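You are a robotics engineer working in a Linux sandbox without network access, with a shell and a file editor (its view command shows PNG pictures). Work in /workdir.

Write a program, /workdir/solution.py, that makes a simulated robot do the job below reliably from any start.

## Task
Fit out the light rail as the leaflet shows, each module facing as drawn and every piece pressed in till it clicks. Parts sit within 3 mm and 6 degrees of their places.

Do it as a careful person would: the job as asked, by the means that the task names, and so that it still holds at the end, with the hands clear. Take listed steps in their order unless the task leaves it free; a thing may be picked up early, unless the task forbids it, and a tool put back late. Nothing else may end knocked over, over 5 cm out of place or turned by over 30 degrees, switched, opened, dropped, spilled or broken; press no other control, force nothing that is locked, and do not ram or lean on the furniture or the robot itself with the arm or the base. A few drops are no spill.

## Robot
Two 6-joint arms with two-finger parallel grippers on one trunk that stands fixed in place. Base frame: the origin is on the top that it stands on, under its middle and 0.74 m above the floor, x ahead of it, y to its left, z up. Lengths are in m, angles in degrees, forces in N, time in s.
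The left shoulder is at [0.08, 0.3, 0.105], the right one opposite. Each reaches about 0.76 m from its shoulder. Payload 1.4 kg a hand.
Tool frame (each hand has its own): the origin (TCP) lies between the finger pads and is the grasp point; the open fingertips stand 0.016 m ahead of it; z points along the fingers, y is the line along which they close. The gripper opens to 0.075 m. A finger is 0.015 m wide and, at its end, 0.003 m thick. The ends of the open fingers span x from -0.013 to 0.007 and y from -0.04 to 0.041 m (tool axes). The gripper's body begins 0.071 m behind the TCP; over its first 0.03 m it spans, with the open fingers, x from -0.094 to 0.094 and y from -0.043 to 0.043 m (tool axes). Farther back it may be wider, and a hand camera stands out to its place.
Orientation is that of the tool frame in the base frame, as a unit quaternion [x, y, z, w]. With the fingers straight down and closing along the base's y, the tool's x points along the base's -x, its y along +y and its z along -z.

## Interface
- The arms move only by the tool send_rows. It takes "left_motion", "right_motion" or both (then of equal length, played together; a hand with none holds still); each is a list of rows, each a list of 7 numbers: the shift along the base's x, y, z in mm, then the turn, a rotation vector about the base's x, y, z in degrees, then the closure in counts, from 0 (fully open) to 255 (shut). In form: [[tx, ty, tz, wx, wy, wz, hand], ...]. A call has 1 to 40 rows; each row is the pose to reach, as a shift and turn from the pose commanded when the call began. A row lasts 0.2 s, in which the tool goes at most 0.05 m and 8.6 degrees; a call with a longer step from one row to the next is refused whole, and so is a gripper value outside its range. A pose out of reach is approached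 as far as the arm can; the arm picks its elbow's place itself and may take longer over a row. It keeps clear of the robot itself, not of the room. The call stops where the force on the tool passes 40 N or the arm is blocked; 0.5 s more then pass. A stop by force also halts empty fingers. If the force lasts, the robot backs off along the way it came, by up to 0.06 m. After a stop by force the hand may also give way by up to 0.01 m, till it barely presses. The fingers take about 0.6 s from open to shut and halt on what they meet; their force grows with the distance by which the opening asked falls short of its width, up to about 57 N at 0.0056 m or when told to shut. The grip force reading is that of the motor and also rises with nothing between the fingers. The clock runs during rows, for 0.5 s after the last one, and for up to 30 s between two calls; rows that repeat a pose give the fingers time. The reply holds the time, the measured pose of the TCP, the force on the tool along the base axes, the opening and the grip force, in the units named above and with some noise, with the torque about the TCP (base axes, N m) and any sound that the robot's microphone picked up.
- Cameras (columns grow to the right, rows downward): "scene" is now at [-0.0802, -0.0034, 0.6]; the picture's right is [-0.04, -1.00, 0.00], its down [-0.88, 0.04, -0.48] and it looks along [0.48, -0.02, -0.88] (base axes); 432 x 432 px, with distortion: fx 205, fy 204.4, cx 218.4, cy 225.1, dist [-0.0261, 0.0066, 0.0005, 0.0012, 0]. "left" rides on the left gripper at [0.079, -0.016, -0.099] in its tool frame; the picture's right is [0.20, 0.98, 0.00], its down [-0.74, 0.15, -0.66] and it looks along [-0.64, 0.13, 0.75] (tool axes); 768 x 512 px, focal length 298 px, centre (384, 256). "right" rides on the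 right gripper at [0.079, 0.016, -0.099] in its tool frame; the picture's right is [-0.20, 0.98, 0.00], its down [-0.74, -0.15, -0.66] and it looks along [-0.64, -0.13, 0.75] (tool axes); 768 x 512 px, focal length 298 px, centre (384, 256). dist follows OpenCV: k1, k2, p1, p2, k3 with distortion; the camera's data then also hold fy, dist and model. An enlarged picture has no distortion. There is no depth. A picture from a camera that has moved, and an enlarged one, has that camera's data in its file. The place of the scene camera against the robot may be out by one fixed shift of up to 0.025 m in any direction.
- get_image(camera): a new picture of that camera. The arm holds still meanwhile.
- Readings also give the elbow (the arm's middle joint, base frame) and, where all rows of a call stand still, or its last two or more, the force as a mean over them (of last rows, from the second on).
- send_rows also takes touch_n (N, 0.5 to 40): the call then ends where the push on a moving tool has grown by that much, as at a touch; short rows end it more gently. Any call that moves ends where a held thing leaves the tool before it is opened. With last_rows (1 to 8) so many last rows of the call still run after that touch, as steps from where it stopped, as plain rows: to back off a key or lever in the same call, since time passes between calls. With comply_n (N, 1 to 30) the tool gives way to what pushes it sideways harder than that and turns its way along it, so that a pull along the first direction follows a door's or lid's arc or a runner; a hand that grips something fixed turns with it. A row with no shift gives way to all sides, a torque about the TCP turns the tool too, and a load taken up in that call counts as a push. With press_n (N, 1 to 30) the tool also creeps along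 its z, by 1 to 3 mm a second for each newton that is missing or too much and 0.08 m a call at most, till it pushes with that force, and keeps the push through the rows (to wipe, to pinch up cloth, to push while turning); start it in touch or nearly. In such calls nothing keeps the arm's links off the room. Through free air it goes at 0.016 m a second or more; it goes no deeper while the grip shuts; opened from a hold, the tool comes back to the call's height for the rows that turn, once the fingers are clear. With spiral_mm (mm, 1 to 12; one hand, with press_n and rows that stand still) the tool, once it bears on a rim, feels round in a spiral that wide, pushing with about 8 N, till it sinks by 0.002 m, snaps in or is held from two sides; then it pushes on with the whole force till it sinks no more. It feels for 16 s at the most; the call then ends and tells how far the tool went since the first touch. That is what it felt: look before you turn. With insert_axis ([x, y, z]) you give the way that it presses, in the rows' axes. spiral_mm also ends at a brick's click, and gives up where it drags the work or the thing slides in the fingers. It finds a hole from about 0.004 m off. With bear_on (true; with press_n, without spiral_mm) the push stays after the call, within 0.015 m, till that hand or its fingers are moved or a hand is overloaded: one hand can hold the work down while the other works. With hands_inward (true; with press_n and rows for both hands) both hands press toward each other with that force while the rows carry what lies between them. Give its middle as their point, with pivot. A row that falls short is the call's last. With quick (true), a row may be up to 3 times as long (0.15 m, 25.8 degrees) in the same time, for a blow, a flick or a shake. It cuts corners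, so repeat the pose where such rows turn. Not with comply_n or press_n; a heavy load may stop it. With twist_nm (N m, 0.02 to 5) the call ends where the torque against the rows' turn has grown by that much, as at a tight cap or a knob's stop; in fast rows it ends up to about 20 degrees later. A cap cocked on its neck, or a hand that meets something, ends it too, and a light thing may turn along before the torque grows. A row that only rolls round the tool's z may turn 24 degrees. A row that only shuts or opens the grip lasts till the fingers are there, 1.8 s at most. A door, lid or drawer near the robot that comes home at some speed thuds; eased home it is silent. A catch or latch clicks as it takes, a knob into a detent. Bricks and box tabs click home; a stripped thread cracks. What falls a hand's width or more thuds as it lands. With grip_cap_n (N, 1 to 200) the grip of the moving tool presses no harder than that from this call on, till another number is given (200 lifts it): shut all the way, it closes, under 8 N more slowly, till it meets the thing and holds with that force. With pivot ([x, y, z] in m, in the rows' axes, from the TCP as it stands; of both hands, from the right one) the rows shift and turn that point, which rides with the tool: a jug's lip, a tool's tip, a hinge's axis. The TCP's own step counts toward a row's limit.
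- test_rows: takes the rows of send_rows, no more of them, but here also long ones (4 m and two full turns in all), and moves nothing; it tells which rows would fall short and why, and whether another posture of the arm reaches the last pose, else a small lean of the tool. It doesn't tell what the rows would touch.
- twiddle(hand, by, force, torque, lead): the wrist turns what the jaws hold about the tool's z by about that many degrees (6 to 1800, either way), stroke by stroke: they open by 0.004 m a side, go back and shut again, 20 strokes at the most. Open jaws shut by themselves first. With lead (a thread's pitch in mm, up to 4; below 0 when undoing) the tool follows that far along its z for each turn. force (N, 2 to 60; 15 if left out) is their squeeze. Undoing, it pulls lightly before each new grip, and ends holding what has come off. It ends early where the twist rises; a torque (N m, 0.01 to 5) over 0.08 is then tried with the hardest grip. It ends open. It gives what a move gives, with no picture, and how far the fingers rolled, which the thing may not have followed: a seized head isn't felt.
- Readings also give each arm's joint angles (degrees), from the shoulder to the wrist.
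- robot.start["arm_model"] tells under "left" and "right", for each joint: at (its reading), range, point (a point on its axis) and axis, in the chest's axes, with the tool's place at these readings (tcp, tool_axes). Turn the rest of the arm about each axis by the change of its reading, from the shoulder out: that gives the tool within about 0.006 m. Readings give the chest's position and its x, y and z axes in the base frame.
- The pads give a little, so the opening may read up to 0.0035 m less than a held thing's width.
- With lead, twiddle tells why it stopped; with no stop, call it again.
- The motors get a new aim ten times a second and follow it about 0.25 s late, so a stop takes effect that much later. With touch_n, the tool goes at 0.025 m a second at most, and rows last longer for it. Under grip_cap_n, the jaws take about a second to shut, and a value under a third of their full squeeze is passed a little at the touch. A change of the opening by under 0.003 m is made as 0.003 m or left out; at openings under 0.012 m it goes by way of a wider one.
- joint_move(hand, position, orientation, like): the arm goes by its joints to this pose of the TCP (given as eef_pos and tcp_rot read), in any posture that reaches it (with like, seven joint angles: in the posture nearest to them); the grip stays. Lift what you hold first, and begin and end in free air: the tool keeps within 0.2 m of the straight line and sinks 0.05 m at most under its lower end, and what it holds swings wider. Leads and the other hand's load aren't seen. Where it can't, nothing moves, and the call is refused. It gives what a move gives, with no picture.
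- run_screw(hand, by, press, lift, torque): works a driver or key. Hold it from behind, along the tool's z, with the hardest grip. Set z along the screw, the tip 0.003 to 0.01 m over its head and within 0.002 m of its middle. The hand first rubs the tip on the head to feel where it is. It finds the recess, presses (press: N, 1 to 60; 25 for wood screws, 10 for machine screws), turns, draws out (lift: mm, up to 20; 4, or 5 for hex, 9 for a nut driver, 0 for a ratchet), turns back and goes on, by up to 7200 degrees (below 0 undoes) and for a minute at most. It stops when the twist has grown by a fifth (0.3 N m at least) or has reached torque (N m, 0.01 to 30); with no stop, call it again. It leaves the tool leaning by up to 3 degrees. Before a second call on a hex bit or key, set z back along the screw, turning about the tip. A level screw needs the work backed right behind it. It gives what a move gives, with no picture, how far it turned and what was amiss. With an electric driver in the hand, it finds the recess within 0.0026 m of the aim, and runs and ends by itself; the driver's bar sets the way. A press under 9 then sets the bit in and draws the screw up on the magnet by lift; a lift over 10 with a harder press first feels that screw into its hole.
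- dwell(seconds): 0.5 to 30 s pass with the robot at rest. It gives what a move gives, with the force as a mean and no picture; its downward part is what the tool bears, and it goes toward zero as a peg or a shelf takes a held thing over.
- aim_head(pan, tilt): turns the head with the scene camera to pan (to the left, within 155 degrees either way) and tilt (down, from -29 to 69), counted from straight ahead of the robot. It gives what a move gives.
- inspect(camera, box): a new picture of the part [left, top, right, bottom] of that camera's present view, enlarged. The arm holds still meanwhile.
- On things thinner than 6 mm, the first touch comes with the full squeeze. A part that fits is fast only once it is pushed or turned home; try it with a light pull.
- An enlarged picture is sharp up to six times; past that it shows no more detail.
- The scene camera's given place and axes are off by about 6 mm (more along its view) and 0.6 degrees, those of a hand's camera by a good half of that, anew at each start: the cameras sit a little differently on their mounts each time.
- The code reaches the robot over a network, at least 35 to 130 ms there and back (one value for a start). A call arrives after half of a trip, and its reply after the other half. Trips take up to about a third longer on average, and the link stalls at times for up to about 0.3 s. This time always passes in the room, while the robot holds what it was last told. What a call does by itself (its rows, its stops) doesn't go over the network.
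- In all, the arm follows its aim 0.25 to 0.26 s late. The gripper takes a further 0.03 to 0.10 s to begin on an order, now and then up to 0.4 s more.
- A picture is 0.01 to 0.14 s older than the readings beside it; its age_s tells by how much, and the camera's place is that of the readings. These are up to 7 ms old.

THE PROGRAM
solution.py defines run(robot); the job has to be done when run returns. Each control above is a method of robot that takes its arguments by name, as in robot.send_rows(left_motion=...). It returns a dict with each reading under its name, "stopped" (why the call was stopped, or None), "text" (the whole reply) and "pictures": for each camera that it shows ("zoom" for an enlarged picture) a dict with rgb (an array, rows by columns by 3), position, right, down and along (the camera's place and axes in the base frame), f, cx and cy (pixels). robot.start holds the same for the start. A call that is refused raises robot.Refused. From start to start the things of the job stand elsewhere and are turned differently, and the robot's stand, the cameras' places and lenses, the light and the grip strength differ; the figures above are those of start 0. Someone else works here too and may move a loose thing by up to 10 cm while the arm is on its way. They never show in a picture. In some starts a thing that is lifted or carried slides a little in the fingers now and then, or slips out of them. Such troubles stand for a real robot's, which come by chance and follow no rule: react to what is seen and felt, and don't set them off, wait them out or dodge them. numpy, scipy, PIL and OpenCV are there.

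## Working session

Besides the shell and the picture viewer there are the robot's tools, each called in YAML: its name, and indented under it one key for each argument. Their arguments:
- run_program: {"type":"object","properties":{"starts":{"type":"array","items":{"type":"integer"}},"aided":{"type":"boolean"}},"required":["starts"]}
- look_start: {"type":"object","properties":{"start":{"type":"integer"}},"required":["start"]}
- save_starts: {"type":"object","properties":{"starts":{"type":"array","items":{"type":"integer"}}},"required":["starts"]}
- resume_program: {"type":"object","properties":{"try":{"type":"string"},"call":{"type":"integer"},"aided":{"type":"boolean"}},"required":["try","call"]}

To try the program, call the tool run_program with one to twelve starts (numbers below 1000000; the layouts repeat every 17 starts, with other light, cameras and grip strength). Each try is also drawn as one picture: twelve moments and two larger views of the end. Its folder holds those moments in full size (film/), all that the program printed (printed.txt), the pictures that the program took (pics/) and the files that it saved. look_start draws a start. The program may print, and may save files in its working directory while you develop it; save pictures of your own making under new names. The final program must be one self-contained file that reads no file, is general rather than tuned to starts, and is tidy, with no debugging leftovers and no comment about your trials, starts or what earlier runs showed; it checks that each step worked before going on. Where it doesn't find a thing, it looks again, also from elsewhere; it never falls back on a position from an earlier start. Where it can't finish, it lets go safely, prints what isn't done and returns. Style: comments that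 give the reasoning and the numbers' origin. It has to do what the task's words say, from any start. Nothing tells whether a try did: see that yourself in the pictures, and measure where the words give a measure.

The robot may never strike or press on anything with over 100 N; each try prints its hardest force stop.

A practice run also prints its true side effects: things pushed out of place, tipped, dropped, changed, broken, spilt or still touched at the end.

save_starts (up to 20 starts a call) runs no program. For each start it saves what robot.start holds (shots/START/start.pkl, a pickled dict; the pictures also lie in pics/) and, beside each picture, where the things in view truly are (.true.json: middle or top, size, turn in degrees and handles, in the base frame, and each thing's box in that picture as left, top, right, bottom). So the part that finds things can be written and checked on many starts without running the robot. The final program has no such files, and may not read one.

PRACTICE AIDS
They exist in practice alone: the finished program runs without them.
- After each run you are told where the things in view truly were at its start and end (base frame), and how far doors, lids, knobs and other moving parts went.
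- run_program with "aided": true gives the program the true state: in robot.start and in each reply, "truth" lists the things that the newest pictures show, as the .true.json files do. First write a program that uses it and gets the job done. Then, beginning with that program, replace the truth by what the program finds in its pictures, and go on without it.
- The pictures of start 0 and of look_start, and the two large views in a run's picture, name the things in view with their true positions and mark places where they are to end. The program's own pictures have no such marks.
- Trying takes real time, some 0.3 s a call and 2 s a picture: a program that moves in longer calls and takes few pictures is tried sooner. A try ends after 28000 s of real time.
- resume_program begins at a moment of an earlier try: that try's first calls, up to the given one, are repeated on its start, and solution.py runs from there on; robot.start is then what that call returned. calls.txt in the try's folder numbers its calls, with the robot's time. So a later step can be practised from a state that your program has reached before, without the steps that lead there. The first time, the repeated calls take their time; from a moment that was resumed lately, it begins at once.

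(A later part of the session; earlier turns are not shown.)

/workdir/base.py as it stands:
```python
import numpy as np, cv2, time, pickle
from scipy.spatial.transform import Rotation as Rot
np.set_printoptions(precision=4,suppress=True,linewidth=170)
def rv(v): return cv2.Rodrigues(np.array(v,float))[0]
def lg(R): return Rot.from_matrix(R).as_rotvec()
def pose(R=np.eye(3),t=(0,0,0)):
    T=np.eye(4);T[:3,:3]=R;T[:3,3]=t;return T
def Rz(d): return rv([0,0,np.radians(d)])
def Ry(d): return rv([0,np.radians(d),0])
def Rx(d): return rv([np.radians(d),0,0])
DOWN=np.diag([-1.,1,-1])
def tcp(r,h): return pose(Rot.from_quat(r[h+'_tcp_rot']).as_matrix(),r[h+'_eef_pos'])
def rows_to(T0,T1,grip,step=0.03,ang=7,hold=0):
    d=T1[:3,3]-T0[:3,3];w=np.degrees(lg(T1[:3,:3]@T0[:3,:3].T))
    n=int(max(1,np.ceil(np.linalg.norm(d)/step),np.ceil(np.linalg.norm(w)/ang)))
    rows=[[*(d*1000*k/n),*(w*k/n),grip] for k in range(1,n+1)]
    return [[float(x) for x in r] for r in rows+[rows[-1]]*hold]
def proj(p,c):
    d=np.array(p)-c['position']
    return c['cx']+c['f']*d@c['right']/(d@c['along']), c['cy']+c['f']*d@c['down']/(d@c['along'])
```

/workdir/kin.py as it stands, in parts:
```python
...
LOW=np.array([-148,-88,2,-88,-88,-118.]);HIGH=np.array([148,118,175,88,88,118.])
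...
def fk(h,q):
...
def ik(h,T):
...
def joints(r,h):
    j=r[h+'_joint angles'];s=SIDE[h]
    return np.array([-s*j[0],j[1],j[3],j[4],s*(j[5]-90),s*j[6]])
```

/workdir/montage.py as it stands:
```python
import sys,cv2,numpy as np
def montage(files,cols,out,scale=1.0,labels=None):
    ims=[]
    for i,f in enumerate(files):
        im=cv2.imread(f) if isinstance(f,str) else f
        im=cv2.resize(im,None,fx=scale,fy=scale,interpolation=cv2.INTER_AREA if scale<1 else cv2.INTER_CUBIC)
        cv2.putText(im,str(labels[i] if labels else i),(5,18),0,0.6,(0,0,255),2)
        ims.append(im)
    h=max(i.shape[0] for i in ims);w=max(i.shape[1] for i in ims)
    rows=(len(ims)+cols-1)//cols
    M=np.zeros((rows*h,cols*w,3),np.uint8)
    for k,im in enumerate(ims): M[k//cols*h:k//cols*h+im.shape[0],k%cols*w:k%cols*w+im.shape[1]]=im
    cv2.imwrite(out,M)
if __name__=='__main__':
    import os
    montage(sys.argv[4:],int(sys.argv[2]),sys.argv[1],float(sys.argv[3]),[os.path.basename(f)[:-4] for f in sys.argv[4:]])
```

```bash
cd /workdir; grep -v -e ^right -e ^chest -e ^head runs/006_start12/printed.txt | tr -s ' '
```

```text
clock: 1.0
left_eef_pos: [0.361, 0.2403, 0.0993]
left_tcp_rot: [-0.17, 0.985, -0.001, -0.003]
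left_ft_force: [3.1, 0.6, 0.5]
left_wrist_torque: [-0.03, 0.04, -0.01]
left_gripper_width: 0.0752
left_grasp_force: 0.1
left_joint angles: [7.3, 16.5, 0.0, 91.6, 72.2, 89.7, 27.0]
left_elbow: [0.154, 0.2881, 0.3579]
jm meas-T [ 1. 0.3 -0.7] meas-cmd [ 1. 0.3 -0.7] q-qc [ 0.13 0.53 -0.47 0.23 -0.21 -0.54] [3.1, 0.6, 0.5]
dwell meas-T [ 0.7 0. -0.8] meas-cmd [ 0.7 0. -0.8] q-qc [ 0.15 0.43 -0.3 0.14 -0.32 -0.34] [1.7, -0.8, -0.2]
0 10 meas-T [7.8 0. 1. ] meas-cmd [-2.2 0. 1. ] q-qc [ 0.09 -0.69 0.68 -0.2 -0.29 -0.16] [-2.9, 0.5, -0.3]
0 -1 meas-T [7.9 0. 1.1] meas-cmd [-1.1 0. 1.1] q-qc [ 0.09 -0.56 0.45 -0.22 -0.26 -0.17] [-1.5, -0.7, -0.5]
0 -1 meas-T [ 7.8 -0.5 1.1] meas-cmd [-0.2 -0.5 1.1] q-qc [ 0.03 -0.34 0.17 -0.15 -0.26 -0.11] [-1.4, 0.6, 0.0]
0 -1 meas-T [ 7.9 -0.5 1.2] meas-cmd [ 0.9 -0.5 1.2] q-qc [ 0.05 -0.1 -0.17 -0.05 -0.26 -0.13] [0.5, -0.3, -0.7]
0 -1 meas-T [ 7.8 -0.2 1.1] meas-cmd [ 1.8 -0.2 1.1] q-qc [ 0.12 0.09 -0.4 -0.01 -0.26 -0.2 ] [1.5, -0.4, 0.5]
0 -1 meas-T [ 6.3 -0.1 -0.2] meas-cmd [ 1.3 -0.1 -0.2] q-qc [ 0.16 0.2 -0.21 -0.09 -0.33 -0.23] [0.7, -0.1, 0.9]
0 -1 meas-T [ 5.1 -0.1 -1.1] meas-cmd [ 1.1 -0.1 -1.1] q-qc [ 0.13 0.41 -0.24 -0.02 -0.29 -0.21] [1.4, 0.0, 0.3]
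0 -1 meas-T [ 4. 0. -1.7] meas-cmd [ 1. 0. -1.7] q-qc [ 0.13 0.63 -0.36 0.13 -0.25 -0.21] [1.7, -0.4, 0.3]
0 -1 meas-T [ 2.8 -0.1 -1.7] meas-cmd [ 0.8 -0.1 -1.7] q-qc [ 0.11 0.71 -0.43 0.24 -0.28 -0.3 ] [2.4, -0.7, 0.0]
0 -1 meas-T [ 1.9 0.8 -1.6] meas-cmd [ 0.9 0.8 -1.6] q-qc [ 0.28 0.69 -0.43 0.25 -0.28 -0.35] [4.5, 0.1, 0.8]
0 -1 meas-T [ 0.2 -0.1 -2.6] meas-cmd [ 0.2 -0.1 -2.6] q-qc [ 0.07 0.72 -0.22 0.16 -0.2 -0.26] [2.4, -0.1, 1.0]
0 -1 meas-T [-0.9 0.2 -2.3] meas-cmd [ 0.1 0.2 -2.3] q-qc [ 0.13 0.79 -0.35 0.33 -0.24 -0.32] [1.6, -0.9, -0.8]
0 -1 meas-T [-2.5 0.4 -2. ] meas-cmd [-0.5 0.4 -2. ] q-qc [ 0.15 0.65 -0.23 0.35 -0.24 -0.34] [-0.6, -1.4, -0.1]
0 2 meas-T [-2.5 0.4 -2. ] meas-cmd [-2.5 0.4 -2. ] q-qc [ 0.11 0.21 0.33 0.23 -0.24 -0.3 ] [-0.8, 0.2, -0.6]
0 2 meas-T [-2.1 0.2 -1.8] meas-cmd [-4.1 0.2 -1.8] q-qc [ 0.04 -0.14 0.73 0.17 -0.24 -0.23] [-0.8, 0.0, -0.1]
0 2 meas-T [1.4 0.2 0.7] meas-cmd [-2.6 0.2 0.7] q-qc [ 0.06 -0.64 0.67 -0.11 -0.22 -0.25] [-1.9, -0.7, -0.6]
0 2 meas-T [3.1 0.1 0.5] meas-cmd [-2.9 0.1 0.5] q-qc [ 0.05 -0.71 0.82 -0.18 -0.22 -0.13] [-2.2, -0.3, -0.9]
0 2 meas-T [5.9 0.2 0.1] meas-cmd [-2.1 0.2 0.1] q-qc [ 0.14 -0.56 0.72 -0.27 -0.33 -0.21] [-3.8, 0.6, -0.7]
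0 2 meas-T [ 8.7 -0.5 0.1] meas-cmd [-1.3 -0.5 0.1] q-qc [-0.03 -0.44 0.54 -0.28 -0.18 -0.05] [-2.9, 0.3, -1.1]
0 -10 meas-T [ 1.4 -0.2 -3.6] meas-cmd [ 1.4 -0.2 -3.6] q-qc [ 0.09 1.11 -0.48 0.13 -0.24 -0.28] [3.0, -0.5, 0.7]
dwell meas-T [ 1.1 -0.2 -2.9] meas-cmd [ 1.1 -0.2 -2.9] q-qc [ 0.12 0.9 -0.38 0.1 -0.31 -0.31] [2.1, 0.0, 0.9]
1 10 meas-T [ 1.3 8.1 -1.9] meas-cmd [ 1.3 -1.9 -1.9] q-qc [-0.16 0.73 -0.43 0.11 -0.24 0.33] [2.2, -0.4, 0.2]
1 -1 meas-T [ 1.2 7.8 -1.9] meas-cmd [ 1.2 -1.2 -1.9] q-qc [-0.03 0.8 -0.5 0.21 -0.27 0.2 ] [3.2, -0.9, 0.4]
1 -1 meas-T [ 1. 6.6 -2. ] meas-cmd [ 1. -1.4 -2. ] q-qc [-0.07 0.76 -0.43 0.18 -0.27 0.21] [2.4, -0.6, 0.2]
1 -1 meas-T [ 1. 6.7 -2. ] meas-cmd [ 1. -0.3 -2. ] q-qc [ 0.12 0.74 -0.39 0.17 -0.27 0.03] [2.9, -0.6, 0.9]
1 -1 meas-T [ 0.8 6.2 -2. ] meas-cmd [ 0.8 0.2 -2. ] q-qc [ 0.18 0.69 -0.33 0.16 -0.27 -0.15] [1.9, -0.3, -0.3]
1 -1 meas-T [ 1. 6. -2.1] meas-cmd [ 1. 1. -2.1] q-qc [ 0.32 0.71 -0.34 0.14 -0.27 -0.28] [2.4, 0.4, 0.8]
1 -1 meas-T [ 0.7 5.1 -2.1] meas-cmd [ 0.7 1.1 -2.1] q-qc [ 0.33 0.64 -0.25 0.12 -0.27 -0.3 ] [1.4, 0.6, 0.1]
1 -1 meas-T [ 0.5 4.2 -2.2] meas-cmd [ 0.5 1.2 -2.2] q-qc [ 0.34 0.6 -0.17 0.09 -0.27 -0.31] [2.3, -1.0, 1.2]
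1 -1 meas-T [ 0.4 3.4 -2. ] meas-cmd [ 0.4 1.4 -2. ] q-qc [ 0.38 0.57 -0.17 0.12 -0.28 -0.34] [2.3, -0.1, 0.6]
1 -1 meas-T [ 0.4 2.6 -2.2] meas-cmd [ 0.4 1.6 -2.2] q-qc [ 0.41 0.56 -0.12 0.07 -0.28 -0.38] [1.8, 0.4, 1.2]
1 -1 meas-T [ 0.3 2. -2.1] meas-cmd [ 0.3 2. -2.1] q-qc [ 0.46 0.54 -0.11 0.09 -0.28 -0.54] [1.3, 0.4, 0.0]
1 -1 meas-T [ 0.1 0.3 -1.9] meas-cmd [ 0.1 1.3 -1.9] q-qc [ 0.34 0.51 -0.12 0.12 -0.28 -0.42] [1.3, -0.3, -0.3]
1 -1 meas-T [-0.3 -0.4 -2.1] meas-cmd [-0.3 1.6 -2.1] q-qc [ 0.38 0.41 0.05 0.05 -0.28 -0.46] [1.2, 0.3, -0.2]
1 2 meas-T [-0.3 0. -2.1] meas-cmd [-0.3 0. -2.1] q-qc [ 0.13 0.45 0. 0.06 -0.28 -0.1 ] [1.2, -0.3, -0.2]
1 2 meas-T [-0.1 1.1 -2.1] meas-cmd [-0.1 -0.9 -2.1] q-qc [-0.03 0.42 0.02 -0.04 -0.25 0.06] [0.9, -0.6, 0.7]
1 2 meas-T [ 0.2 1.9 -2.2] meas-cmd [ 0.2 -2.1 -2.2] q-qc [-0.21 0.62 -0.19 0.09 -0.28 0.24] [1.8, 0.0, 1.3]
1 2 meas-T [ 0.6 4. -1.8] meas-cmd [ 0.6 -2. -1.8] q-qc [-0.17 0.57 -0.25 0.08 -0.24 0.45] [3.7, -1.4, -0.3]
1 2 meas-T [ 0.6 5.9 -2.2] meas-cmd [ 0.6 -2.1 -2.2] q-qc [-0.17 0.69 -0.28 0.11 -0.27 0.45] [2.0, -0.2, 0.4]
1 2 meas-T [ 0.9 8.1 -2.1] meas-cmd [ 0.9 -1.9 -2.1] q-qc [-0.14 0.74 -0.38 0.15 -0.27 0.42] [1.7, -0.6, 0.4]
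1 -10 meas-T [ 0. 1.8 -1.9] meas-cmd [ 0. 1.8 -1.9] q-qc [ 0.44 0.46 -0.06 0.11 -0.28 -0.4 ] [1.8, -0.4, 0.0]
dwell meas-T [-0.1 1.7 -1.9] meas-cmd [-0.1 1.7 -1.9] q-qc [ 0.42 0.44 -0.04 0.11 -0.28 -0.38] [1.3, 0.7, 0.6]
2 10 meas-T [-0.7 1.3 4.4] meas-cmd [-0.7 1.3 -5.6] q-qc [ 0.31 0.59 0.65 -0.48 -0.24 -0.38] [0.6, 0.1, -0.4]
2 -1 meas-T [-0.5 1.3 4.3] meas-cmd [-0.5 1.3 -4.7] q-qc [ 0.31 0.52 0.52 -0.38 -0.2 -0.27] [-0.7, 0.5, -1.4]
2 -1 meas-T [-0.3 1.3 4.3] meas-cmd [-0.3 1.3 -3.7] q-qc [ 0.31 0.55 0.25 -0.15 -0.2 -0.28] [-1.0, 0.3, 0.3]
2 -1 meas-T [-0.2 1.2 4.3] meas-cmd [-0.2 1.2 -2.7] q-qc [ 0.35 0.54 0.05 0.04 -0.31 -0.31] [0.6, -0.5, 0.4]
2 -1 meas-T [-0.3 1.1 4.1] meas-cmd [-0.3 1.1 -1.9] q-qc [ 0.31 0.41 0.01 0.09 -0.28 -0.28] [0.2, 0.5, 0.5]
2 -1 meas-T [-0.1 1.1 4.1] meas-cmd [-0.1 1.1 -0.9] q-qc [ 0.32 0.44 -0.26 0.33 -0.28 -0.28] [1.5, -0.1, 0.4]
2 -1 meas-T [0.2 1. 3.7] meas-cmd [ 0.2 1. -0.3] q-qc [ 0.29 0.4 -0.36 0.37 -0.25 -0.26] [1.1, 0.0, 1.2]
2 -1 meas-T [0.4 0.9 3.5] meas-cmd [0.4 0.9 0.5] q-qc [ 0.28 0.43 -0.59 0.56 -0.25 -0.24] [1.1, -0.6, 1.0]
2 -1 meas-T [-0.4 1.2 1.4] meas-cmd [-0.4 1.2 -0.6] q-qc [ 0.33 0.37 -0.23 0.38 -0.28 -0.29] [1.5, -0.5, 0.4]
2 -1 meas-T [-0.4 1. 0.6] meas-cmd [-0.4 1. -0.4] q-qc [ 0.3 0.37 -0.28 0.43 -0.28 -0.26] [1.9, 0.0, 1.3]
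2 -1 meas-T [-0.2 0.9 0.3] meas-cmd [-0.2 0.9 0.3] q-qc [ 0.27 0.3 -0.38 0.48 -0.25 -0.23] [1.7, 0.1, 0.8]
2 -1 meas-T [-0.2 1. -1.1] meas-cmd [-0.2 1. -0.1] q-qc [ 0.27 0.32 -0.3 0.39 -0.24 -0.35] [1.2, 0.3, 1.1]
2 -1 meas-T [-0.1 0.8 -2.2] meas-cmd [-0.1 0.8 -0.2] q-qc [ 0.24 0.34 -0.32 0.38 -0.25 -0.32] [2.0, -0.6, 0.0]
2 2 meas-T [-0.3 1. -2.1] meas-cmd [-0.3 1. -2.1] q-qc [ 0.3 0.42 0.04 0.05 -0.28 -0.26] [-0.9, 0.3, -0.3]
2 2 meas-T [-0.6 0.9 -1.8] meas-cmd [-0.6 0.9 -3.8] q-qc [ 0.26 0.39 0.46 -0.34 -0.28 -0.34] [1.3, 0.5, -0.1]
2 2 meas-T [-0.8 1. -0.8] meas-cmd [-0.8 1. -4.8] q-qc [ 0.24 0.49 0.58 -0.41 -0.2 -0.32] [-0.8, 0.1, -0.4]
2 2 meas-T [-0.7 0.9 1.5] meas-cmd [-0.7 0.9 -4.5] q-qc [ 0.22 0.5 0.5 -0.34 -0.2 -0.3 ] [-0.8, 0.0, -0.5]
2 2 meas-T [-0.2 0.8 3.5] meas-cmd [-0.2 0.8 -4.5] q-qc [ 0.25 0.47 0.52 -0.48 -0.28 -0.33] [-1.3, -0.5, -0.6]
2 2 meas-T [-1. 1.1 5.1] meas-cmd [-1. 1.1 -4.9] q-qc [ 0.25 0.42 0.69 -0.46 -0.2 -0.33] [0.6, 0.8, -1.2]
2 -10 meas-T [0.7 0.9 0.4] meas-cmd [0.7 0.9 0.4] q-qc [ 0.32 0.36 -0.5 0.39 -0.32 -0.29] [2.1, -1.2, 0.8]
dwell meas-T [ 0.1 1. -0.1] meas-cmd [ 0.1 1. -0.1] q-qc [ 0.33 0.35 -0.34 0.36 -0.35 -0.41] [1.5, 0.2, 0.2]
```

```bash
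cd /workdir
cat > exp.py <<'E'
def run(robot):
    r=robot.start;h='left'
    log=[]
    def go(T,grip=0):
        nonlocal r
        q0=ik(h,tcp(r,h));q1=ik(h,T);T0=tcp(r,h)
        assert np.all(q1>LOW) and np.all(q1<HIGH),q1
        n=int(np.abs(q1-q0).max()/5)+2
        rows=[]
        for k in range(1,n+1):
            M=fk(h,q0+(q1-q0)*k/n);rows.append([*((M-T0)[:3,3]*1000),*np.degrees(lg(M[:3,:3]@T0[:3,:3].T)),grip])
        r=robot.send_rows(left_motion=[[float(x) for x in w] for w in rows])
    def snap(tag,box=None):
        c=robot.inspect(camera=h,box=box)['pictures']['zoom'] if box else robot.get_image(camera=h)['pictures'][h]
        log.append((tag,c,tcp(r,h),joints(r,h)))
    c=robot.start['pictures']['scene']
    def ground(u,v,z):
        d=c['along']+c['right']*(u-c['cx'])/c['f']+c['down']*(v-c['cy'])/c['f'];return c['position']+d*(z-c['position'][2])/d[2]
    A=ground(175/1.3,(765-562)/1.3,0.015);B=ground(282/1.3,(881-562)/1.3,0.015)
    print(A,B,np.linalg.norm(A-B))
    yaw=np.degrees(np.arctan2(*(A-B)[1::-1]))
    for s,z,dy,tilt in ((0.9,0.07,0,0),(0.65,0.09,-30,0),(0.35,0.07,0,0),(0.0,0.07,0,0),(0.05,0.07,-90,0),(0.05,0.06,-180,0),(0.1,0.08,-150,-25),(0.3,0.08,-90,20),(0.88,0.09,-90,25),(0.88,0.09,50,20),(0.5,0.14,0,-20),(0.5,0.1,30,10)):
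        p=B+(A-B)*s;p[2]=z
        try: go(pose(Rz(yaw+dy)@Ry(-tilt)@DOWN,p))
        except AssertionError as e: print(s,dy,e);continue
        snap('full');snap('zoom',[234,56,534,256])
    pickle.dump(log,open('log.pkl','wb'))
E
cat base.py kin.py exp.py > solution.py
```

```text
(no output)
```

run_program:
  starts: [12]
  aided: true

```text
start 12: the program ran to its end; ended at 38 s after 36 calls; force stops 0; side effects: none; picture: runs/007_start12/film.png
truly, at the start (base frame, m): feed module middle [0.221, -0.057, 0.013], turned -138.0 degrees; green light module middle [0.17, -0.197, 0.016], turned -19.0 degrees; red light module middle [0.264, 0.224, 0.016], turned -38.0 degrees; white light module middle [-0.059, 0.134, 0.016], turned 137.0 degrees; yellow light module middle [0.681, 0.337, 0.016], turned -141.0 degrees; purple light module middle [0.51, 0.389, 0.016], turned -35.0 degrees; end cap middle [0.471, 0.166, 0.011], turned 56.0 degrees; end cap middle [0.358, 0.04, 0.011], turned 105.0 degrees; light rail leaflet middle [0.557, -0.009, 0.133], turned -138.0 degrees
truly, at the end (base frame, m): feed module middle [0.221, -0.057, 0.013], turned -138.0 degrees; green light module middle [0.17, -0.197, 0.016], turned -19.0 degrees; red light module middle [0.264, 0.224, 0.016], turned -38.0 degrees; white light module middle [-0.059, 0.134, 0.016], turned 137.0 degrees; yellow light module middle [0.681, 0.337, 0.016], turned -141.0 degrees; purple light module middle [0.51, 0.389, 0.016], turned -35.0 degrees; end cap middle [0.471, 0.166, 0.011], turned 56.0 degrees; end cap middle [0.358, 0.04, 0.011], turned 105.0 degrees; light rail leaflet middle [0.557, -0.009, 0.133], turned -138.0 degrees
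[0.4564 0.3248 0.015 ] [0.1665 0.0315 0.015 ] 0.41239579983332997
```

```bash
cd /workdir; cat > t.py <<'E'
from base import *
from montage import montage
L=pickle.load(open('runs/007_start12/log.pkl','rb'))
montage([np.ascontiguousarray(l[1]['rgb'][...,::-1]) for l in L[::2]],3,'v/m1.png',0.7)
E
python3 t.py
```

```text
(no output)
```

View /workdir/v/m1.png

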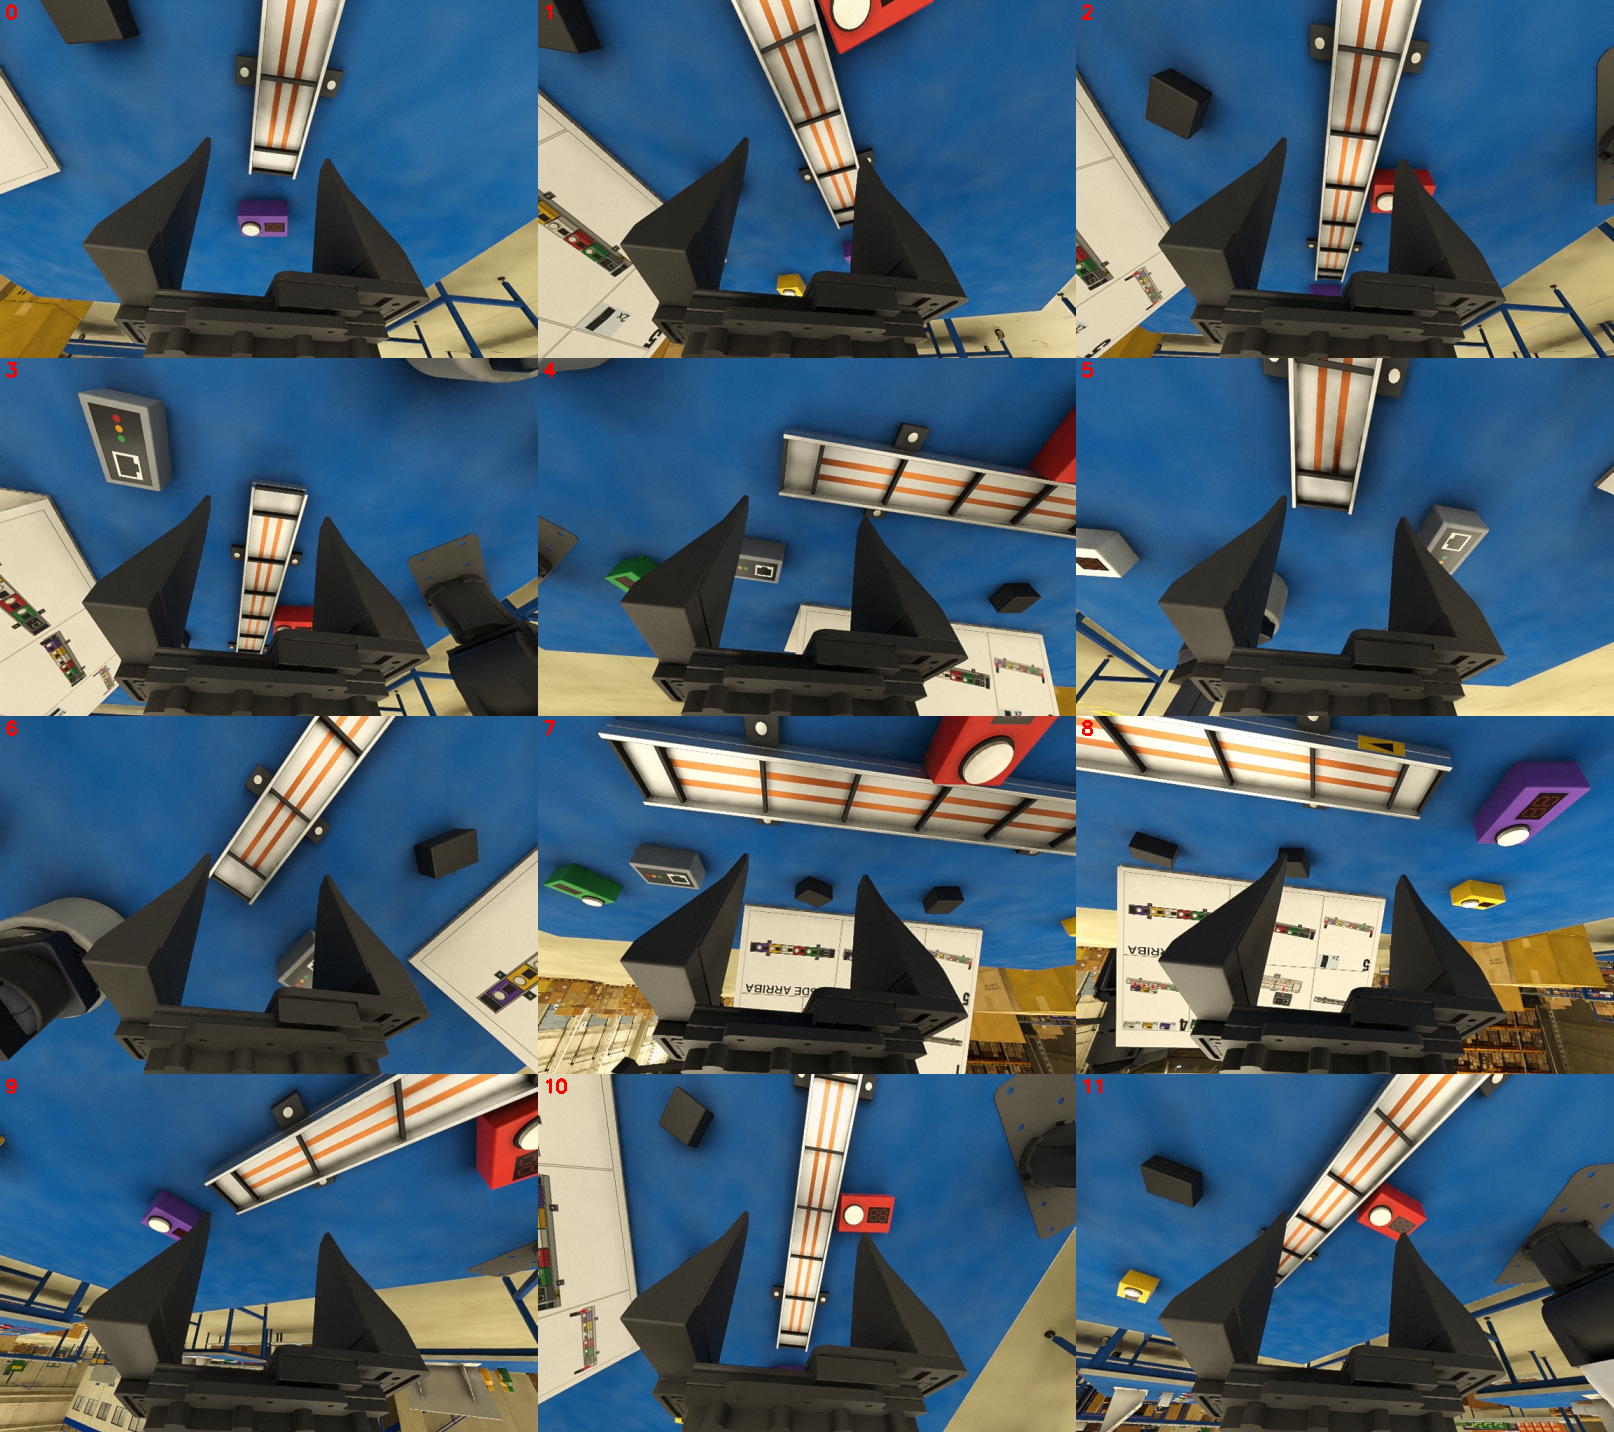

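```bash
cd /workdir; cat > t.py <<'E'
from base import *
from montage import montage
L=pickle.load(open('runs/007_start12/log.pkl','rb'))
montage([np.ascontiguousarray(L[2*i+1][1]['rgb'][...,::-1]) for i in (3,4,5,6,7,9)],2,'v/m1.png',1,[3,4,5,6,7,9])
E
python3 t.py
```

```text
(no output)
```

View /workdir/v/m1.png

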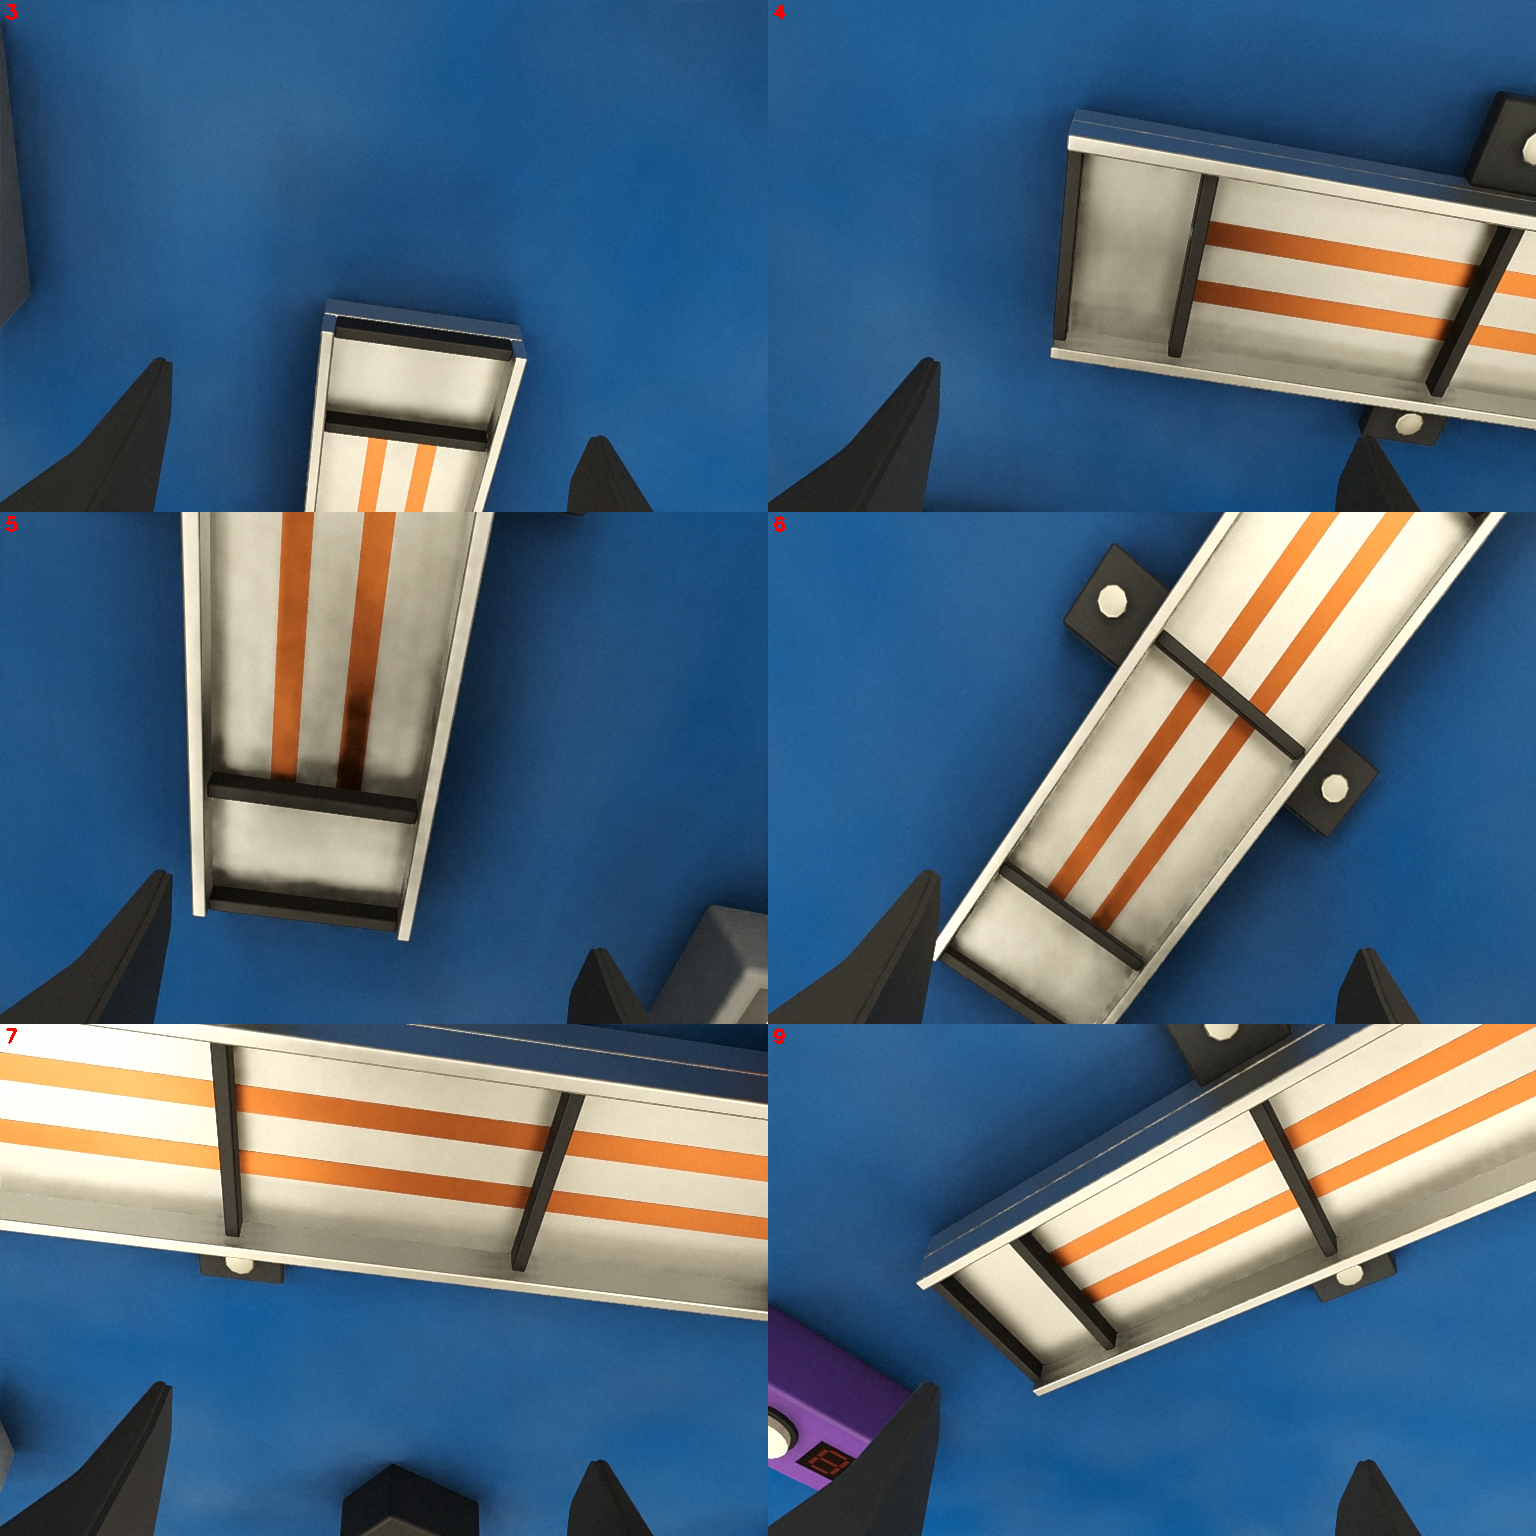

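```bash
cd /workdir; cat > t.py <<'E'
from base import *
# colour statistics of parts and table over the starts
import json
for s in range(17):
    r=pickle.load(open(f'shots/{s}/start.pkl','rb'))
    out=[]
    for n in ('scene','left','right'):
        im=r['pictures'][n]['rgb'].reshape(-1,3).astype(float)
        m=(im[:,2]>im[:,0]*1.6)&(im[:,2]>im[:,1]*1.1)&(im[:,2]>60)
        out.append(np.median(im[m],0).astype(int))
        w=im[(im.min(1)>140)&(im[:,2]>0.78*im[:,0])]
        out.append(np.median(w,0).astype(int) if len(w)>50 else None)
    print(s,*out)
E
python3 t.py
```

```text
0 [ 36  93 141] [205 197 170] [ 39  92 138] [209 202 174] [ 41 103 156] [255 255 245]
1 [ 40 102 153] [222 217 189] [ 43 101 149] [235 226 195] [ 32  86 130] [224 220 196]
2 [ 35  93 144] [223 216 188] [ 38 100 148] [255 247 236] [ 33  91 142] [227 225 196]
3 [ 40  97 147] [241 229 197] [ 39  98 144] [235 221 190] [ 28  75 114] [197 185 156]
4 [ 42 100 147] [241 225 193] [ 33  93 145] [241 228 193] [ 33  81 119] [207 197 163]
5 [ 39 100 153] [230 225 198] [ 35  98 152] [230 227 202] [ 34  95 149] [238 229 192]
6 [ 33  90 138] [214 208 179] [ 35  98 150] [218 212 183] [ 43  99 148] [216 213 183]
7 [ 43 103 148] [254 238 201] [ 39 100 153] [169 174 153] [ 46 122 182] [208 205 174]
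8 [ 36  91 136] [221 213 183] [ 41 107 158] [252 246 213] [ 34  93 142] [228 220 187]
9 [ 38  97 152] [221 220 201] [ 38  97 148] [246 236 206] [ 29  85 141] [202 203 175]
10 [ 36  93 144] [224 211 182] [ 37 105 163] [226 221 189] [ 42  98 148] [213 202 174]
11 [ 35  96 150] [218 216 188] [ 37 102 157] [222 211 183] [ 58 135 194] [254 254 223]
12 [ 37  95 149] [220 218 195] [ 35  93 145] [235 222 191] [ 31  84 132] [202 194 161]
13 [ 37  94 146] [236 226 197] [ 33  94 151] [209 210 192] [ 32  90 145] [223 214 178]
14 [ 39  96 141] [227 216 185] [ 28  69 102] [185 179 152] [ 41  96 143] [233 239 217]
15 [ 36  93 141] [216 212 184] [ 33  90 140] [234 225 194] [ 30  82 125] [211 204 167]
16 [ 42 100 149] [227 219 190] [ 38  99 151] [249 238 205] [ 37  92 136] [226 214 178]
```

```bash
cd /workdir; cat > vis0.py <<'E'
def inv(T): return pose(T[:3,:3].T,-T[:3,:3].T@T[:3,3])
def apply(T,P): return np.asarray(P)@np.swapaxes(T[...,:3,:3],-1,-2)+(T[...,None,:3,3] if T.ndim>2 else T[:3,3])
def ramp(x,a,b): return np.clip((x-a)/(b-a),0,1)
class Pic:
    def __init__(s,d):
        s.rgb=d['rgb'].astype(np.float32);s.f,s.c=d['f'],np.array([d['cx'],d['cy']])-.5
        u,_,vt=np.linalg.svd(np.c_[d['right'],d['down'],d['along']])
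        s.T=pose(u@vt,d['position']);s.h,s.w=s.rgb.shape[:2];s.cache={}
    def px(s,Pc): return s.c+s.f*Pc[...,:2]/np.maximum(Pc[...,2:],1e-3)
    def map(s,name,blur=0):
        if (name,blur) not in s.cache:
            if blur: m=cv2.GaussianBlur(s.map(name),(0,0),blur)
            else:
                r,g,b=cv2.split(cv2.GaussianBlur(s.rgb,(0,0),.7))
                m={'table':lambda:ramp((b-r)/(b+r+20),.2,.4)*ramp(g/(r+5),1,1.3),
                   'copper':lambda:ramp((r-b)/(r+20),.3,.5)*ramp(g/(r+5),.3,.42)*ramp(g/(r+5),.85,.75),
                   'white':lambda:ramp(np.minimum(r,b),70,130)*ramp(g/(r+5),.75,.85),
                   'dark':lambda:ramp(np.maximum(r,b),110,70)*ramp((b-r)/(b+r+20),.35,.2),
                   'R':lambda:r,'B':lambda:b,'L':lambda:(r+g+b)/3,'RB':lambda:r-b}[name]().astype(np.float32)
            s.cache[name,blur]=m
        return s.cache[name,blur]
def look(m,uv,fill=np.nan):
    sh=uv.shape[:-1];uv=uv.reshape(-1,sh[-1],2).astype(np.float32)
    return cv2.remap(m,uv,None,cv2.INTER_LINEAR,borderMode=cv2.BORDER_CONSTANT,borderValue=fill).reshape(sh)
def nudge(x):
    T=np.tile(np.eye(4),x.shape[:-1]+(1,1));T[...,:3,:3]=Rot.from_rotvec(x[...,3:]).as_matrix();T[...,:3,3]=x[...,:3];return T
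def line(a,b,n): 
    t=(np.arange(n)[:,None]+.5)/n;return np.array(a)*(1-t)+np.array(b)*t
E
cat > railfit.py <<'E'
exec(open('base.py').read());exec(open('kin.py').read());exec(open('vis0.py').read())
from montage import montage
from scipy.optimize import least_squares
G=dict(p=.061,t=.003,cap=.025,wo=.0235,wi=.0208,zf=.008,zw=.018,zd=.013,s1=.004,s2=.009,end=.2095)
def rail_regions(G):
    X=np.arange(-3,4)*G['p'];X=np.r_[X[0]-G['cap'],X,X[-1]+G['cap']]
    S={}
    S['copper']=np.vstack([line((x+.008,y,G['zf']),(x+.053,y,G['zf']),4) for x in X[1:7] for y in(-.0065,.0065)])
    S['white']=np.vstack([line((x+.008,y,G['zf']),(x+.053,y,G['zf']),2) for x in X[1:7] for y in(-.015,0,.015)]+[line((x,-.018,G['zf']),(x,.018,G['zf']),4) for x in(-.195,.195)])
    S['dark']=np.vstack([line((x,-.018,G['zd']-.002),(x,.018,G['zd']-.002),6) for x in X])
    S['table']=np.vstack([line((-.2,y,G['zw']),(.2,y,G['zw']),20) for y in(-.029,.029)]+[line((x,-.02,.012),(x,.02,.012),5) for x in(-.217,.217)])
    return S
def rail_edges(G,eye):
    X=np.arange(-3,4)*G['p'];X=np.r_[X[0]-G['cap'],X,X[-1]+G['cap']]
    E=[]
    def add(P,d,o,ch,tag): E.extend((p,d,o,ch,tag) for p in P)
    for x in X[1:7]:
        for s in(-1,1):
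            for y,o in((G['s1'],-1),(G['s2'],1)): add(line((x+.008,s*y,G['zf']),(x+.053,s*y,G['zf']),8),(1,0,0),(0,s*o,0),'-B','s')
    for s in(-1,1):
        add(line((-.205,s*G['wo'],G['zw']),(.205,s*G['wo'],G['zw']),70),(1,0,0),(0,s,0),'R','w')
        for e in(-1,1): add(line((e*G['end'],s*(G['wi']+.0008),G['zw']),(e*G['end'],s*(G['wo']-.0008),G['zw']),2),(0,1,0),(e,0,0),'R','e')
        for x in X:
            if abs(x)>.19 and s*x>0: continue
            xx=x+s*G['t']/2;front=s*(eye[0]-xx)>0
            z=G['zf'] if front else G['zd']
            add(line((xx,-.016,z),(xx,.016,z),10),(0,1,0),(s,0,0),'-R','db' if front else 'dt')
    return [np.array(a) for a in zip(*E)]
def hand_mask(pic):
    m=(pic.map('dark')>.3).astype(np.uint8);m=cv2.morphologyEx(m,cv2.MORPH_OPEN,np.ones((int(pic.f/25),)*2));return cv2.dilate(m,np.ones((15,15))).astype(np.float32)
def coarse(pic,T,S,rng):
    # T object in camera
    mu=np.zeros(6);C=np.diag(np.r_[[.008]*3,[.05]*3]**2)
    piv=pose(t=[0,0,.13]);hm=hand_mask(pic)
    for it,bl in enumerate((8,8,5,5,3,3,2,2,1,1)):
        x=rng.multivariate_normal(mu,C,600);Ts=piv@nudge(x)@inv(piv)@T;sc=0
        for k,P in S.items():
            uv=pic.px(apply(Ts,P));v=look(pic.map(k,bl),uv)-.3;v[look(hm,uv)>0]=0
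            sc=sc+np.nansum(v,1)
        e=x[np.argsort(-sc)[:50]];mu=e.mean(0);C=np.cov(e.T)*1.2+C*.1
    return piv@nudge(mu)@inv(piv)@T
def measure(pic,T,E,rad,hm):
    P,D,O,ch,tag=E
    uv=pic.px(apply(T,P));t=pic.px(apply(T,P+D*1e-4))-uv;n=np.c_[t[:,1],-t[:,0]];n/=np.linalg.norm(n,axis=1)[:,None]+1e-12
    n*=np.sign(((pic.px(apply(T,P+O*1e-4))-uv)*n).sum(1))[:,None]
    s=np.arange(-rad-1,rad+1.01,.5);prof=np.zeros((len(P),len(s)))
    for c in set(ch):
        k=ch==c;prof[k]=look(pic.map(c.lstrip('-')),uv[k,None]+n[k,None]*s[:,None])*(-1 if c[0]=='-' else 1)
    g=prof[:,:-2]-prof[:,2:];ok=np.isfinite(g).all(1)&(look(hm,uv[None])[0]==0)&(apply(T,P)[:,2]>.03);g=np.nan_to_num(g)
    i=g[:,1:-1].argmax(1)+1;a=np.arange(len(P));y0,y1,y2=g[a,i-1],g[a,i],g[a,i+1]
    off=s[i+1]+.5*np.clip(.5*(y0-y2)/(y0-2*y1+y2-1e-9),-1,1)
    ok&=(y1>10)&(y1>=y0)&(y1>=y2)
    return uv+n*off[:,None],n,ok
def fine(pic,T,G,rads):
    hm=hand_mask(pic)
    for rad in rads:
        E=rail_edges(G,inv(T)[:3,3]);m,n,ok=measure(pic,T,E,rad,hm)
        f=lambda x:((pic.px(apply(nudge(x)@T,E[0][ok]))-m[ok])*n[ok]).sum(1)
        x=least_squares(f,np.zeros(6),loss='cauchy',f_scale=rad/4,x_scale=[.001]*3+[.01]*3).x;res=f(x);T=nudge(x)@T
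    return T,(m,n,ok),res
if __name__=='__main__':
    L=pickle.load(open('runs/007_start12/log.pkl','rb'))
    A=np.array([0.4564,0.3248,0]);B=np.array([0.1665,0.0315,0])
    TR=pose(Rz(np.degrees(np.arctan2(*(B-A)[1::-1]))),(A+B)/2)
    rng=np.random.default_rng(0);pics=[Pic(l[1]) for l in L];Ts=[]
    for pic in pics[::2]:
        T=coarse(pic,inv(pic.T)@TR,rail_regions(G),rng);Ts.append(fine(pic,T,G,(8,5,3))[0])
    names=[k for k in G if k not in('p','zf','wi')]
    for rnd,rad in enumerate((5,4,3,2,2)):
        M=[]
        for i,pic in enumerate(pics):
            T=Ts[i//2];eye=inv(T)[:3,3];E=rail_edges(G,eye);M.append((eye,measure(pic,T,E,rad*(2 if i%2 else 1),hand_mask(pic)),E[4]))
        cache={}
        def f(x):
            g=dict(G,**dict(zip(names,x)));out=[]
            for i,pic in enumerate(pics):
                eye,(m,n,ok),_=M[i];key=(i//2,tuple(x[:len(names)]))
                if key not in cache: cache[key]=rail_edges(g,eye)[0]
                out.append(((pic.px(apply(nudge(x[len(names)+i//2*6:][:6])@Ts[i//2],cache[key][ok]))-m[ok])*n[ok]).sum(1))
            return np.concatenate(out)
        x=least_squares(f,np.r_[[G[k] for k in names],np.zeros(6*len(Ts))],loss='cauchy',f_scale=rad/5,x_scale=.001,max_nfev=12).x
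        res=f(x);tags=np.concatenate([t[m[2]] for _,m,t in M])
        G.update(zip(names,x));Ts=[nudge(x[len(names)+i*6:][:6])@T for i,T in enumerate(Ts)]
        print({k:round(float(v)*1000,2) for k,v in G.items()},{str(t):(round(np.median(res[tags==t]),2).item(),round(np.median(abs(res[tags==t])),2).item()) for t in set(tags)})
    ims=[]
    for i,pic in enumerate(pics[::2]):
        W=pic.T@Ts[i];print(i,W[:3,3],np.degrees(lg(W[:3,:3]@TR[:3,:3].T)).round(2),L[2*i][3])
        im=np.ascontiguousarray(L[2*i][1]['rgb'][...,::-1])
        for u in pic.px(apply(Ts[i],rail_edges(G,inv(Ts[i])[:3,3])[0])): cv2.circle(im,tuple(np.clip(u,-99,999).round().astype(int)),1,(0,255,0),-1)
        ims.append(im[:350,134:634])
    montage(ims,4,'v/m1.png',.8);pickle.dump((G,Ts),open('railfit.pkl','wb'))
E
time python3 railfit.py
```

```text
{'p': 61.0, 't': 2.91, 'cap': 25.6, 'wo': 23.05, 'wi': 20.8, 'zf': 8.0, 'zw': 16.46, 'zd': 13.32, 's1': 3.94, 's2': 8.9, 'end': 209.79} {'w': (-0.08, 0.25), 'dt': (0.02, 0.23), 'e': (0.03, 0.49), 'db': (0.06, 0.26), 's': (0.05, 0.15)}
{'p': 61.0, 't': 2.92, 'cap': 25.63, 'wo': 22.89, 'wi': 20.8, 'zf': 8.0, 'zw': 16.54, 'zd': 13.16, 's1': 3.92, 's2': 8.85, 'end': 209.85} {'w': (-0.1, 0.17), 'dt': (0.04, 0.13), 'e': (0.05, 0.28), 'db': (0.04, 0.13), 's': (0.05, 0.12)}
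{'p': 61.0, 't': 2.92, 'cap': 25.63, 'wo': 22.89, 'wi': 20.8, 'zf': 8.0, 'zw': 16.54, 'zd': 13.13, 's1': 3.92, 's2': 8.85, 'end': 209.83} {'w': (-0.09, 0.17), 'dt': (0.04, 0.12), 'e': (-0.03, 0.27), 'db': (0.04, 0.11), 's': (0.05, 0.11)}
{'p': 61.0, 't': 2.92, 'cap': 25.62, 'wo': 22.89, 'wi': 20.8, 'zf': 8.0, 'zw': 16.54, 'zd': 13.11, 's1': 3.92, 's2': 8.85, 'end': 209.82} {'w': (-0.08, 0.16), 'dt': (0.04, 0.12), 'e': (-0.04, 0.28), 'db': (0.04, 0.11), 's': (0.04, 0.11)}
{'p': 61.0, 't': 2.92, 'cap': 25.62, 'wo': 22.89, 'wi': 20.8, 'zf': 8.0, 'zw': 16.54, 'zd': 13.11, 's1': 3.92, 's2': 8.85, 'end': 209.81} {'w': (-0.08, 0.16), 'dt': (0.03, 0.12), 'e': (-0.04, 0.27), 'db': (0.04, 0.1), 's': (0.05, 0.11)}
0 [0.3154 0.1798 0.0033] [1.03 1.5  4.  ] [ 3.6 28.6 79.9 71.1  0.  41.3]
1 [0.3066 0.1853 0.0034] [1.29 1.13 3.63] [-10.6  17.1  94.6  69.2  -0.2  26.8]
2 [0.3026 0.1907 0.0031] [1.34 0.85 3.73] [-29.8   2.3 114.7  63.5   0.4  74.4]
3 [0.2964 0.1966 0.0061] [1.08 0.23 3.69] [-60.    1.4 115.3  62.8   0.1 105.2]
4 [0.2922 0.1997 0.0074] [0.98 0.16 3.59] [-61.6  11.6 104.4  63.4   0.1  18. ]
5 [0.2979 0.2049 0.008 ] [ 0.67 -0.1   3.67] [-72.5   8.9 110.5  61.4   0.1 -62.2]
6 [0.3009 0.2017 0.0158] [ 0.69 -1.88  2.81] [-73.2  26.6  90.   83.9  12.7 -30.4]
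7 [0.2957 0.1956 0.0004] [-0.12  1.36  4.18] [-43.3  -8.2 122.2  47.1  -0.2  -1.9]
8 [0.3071 0.1834 0.0058] [-0.63  2.46  3.76] [  1.9  10.1 101.6  50.5 -17.6 -42.9]
9 [ 0.3194  0.184  -0.0005] [1.47 0.1  3.46] [-4.1 21.  86.3 75.6 19.8 99.7]
10 [0.2997 0.1899 0.0064] [2.18 2.91 3.13] [ -8.9  15.7  90.   86.1 -15.5  53.3]
11 [0.3095 0.1902 0.0027] [1.26 0.19 3.63] [-23.2   1.4 107.2  73.1   9.4  98. ]
real	0m10.122s
user	0m12.437s
sys	0m1.265s
```

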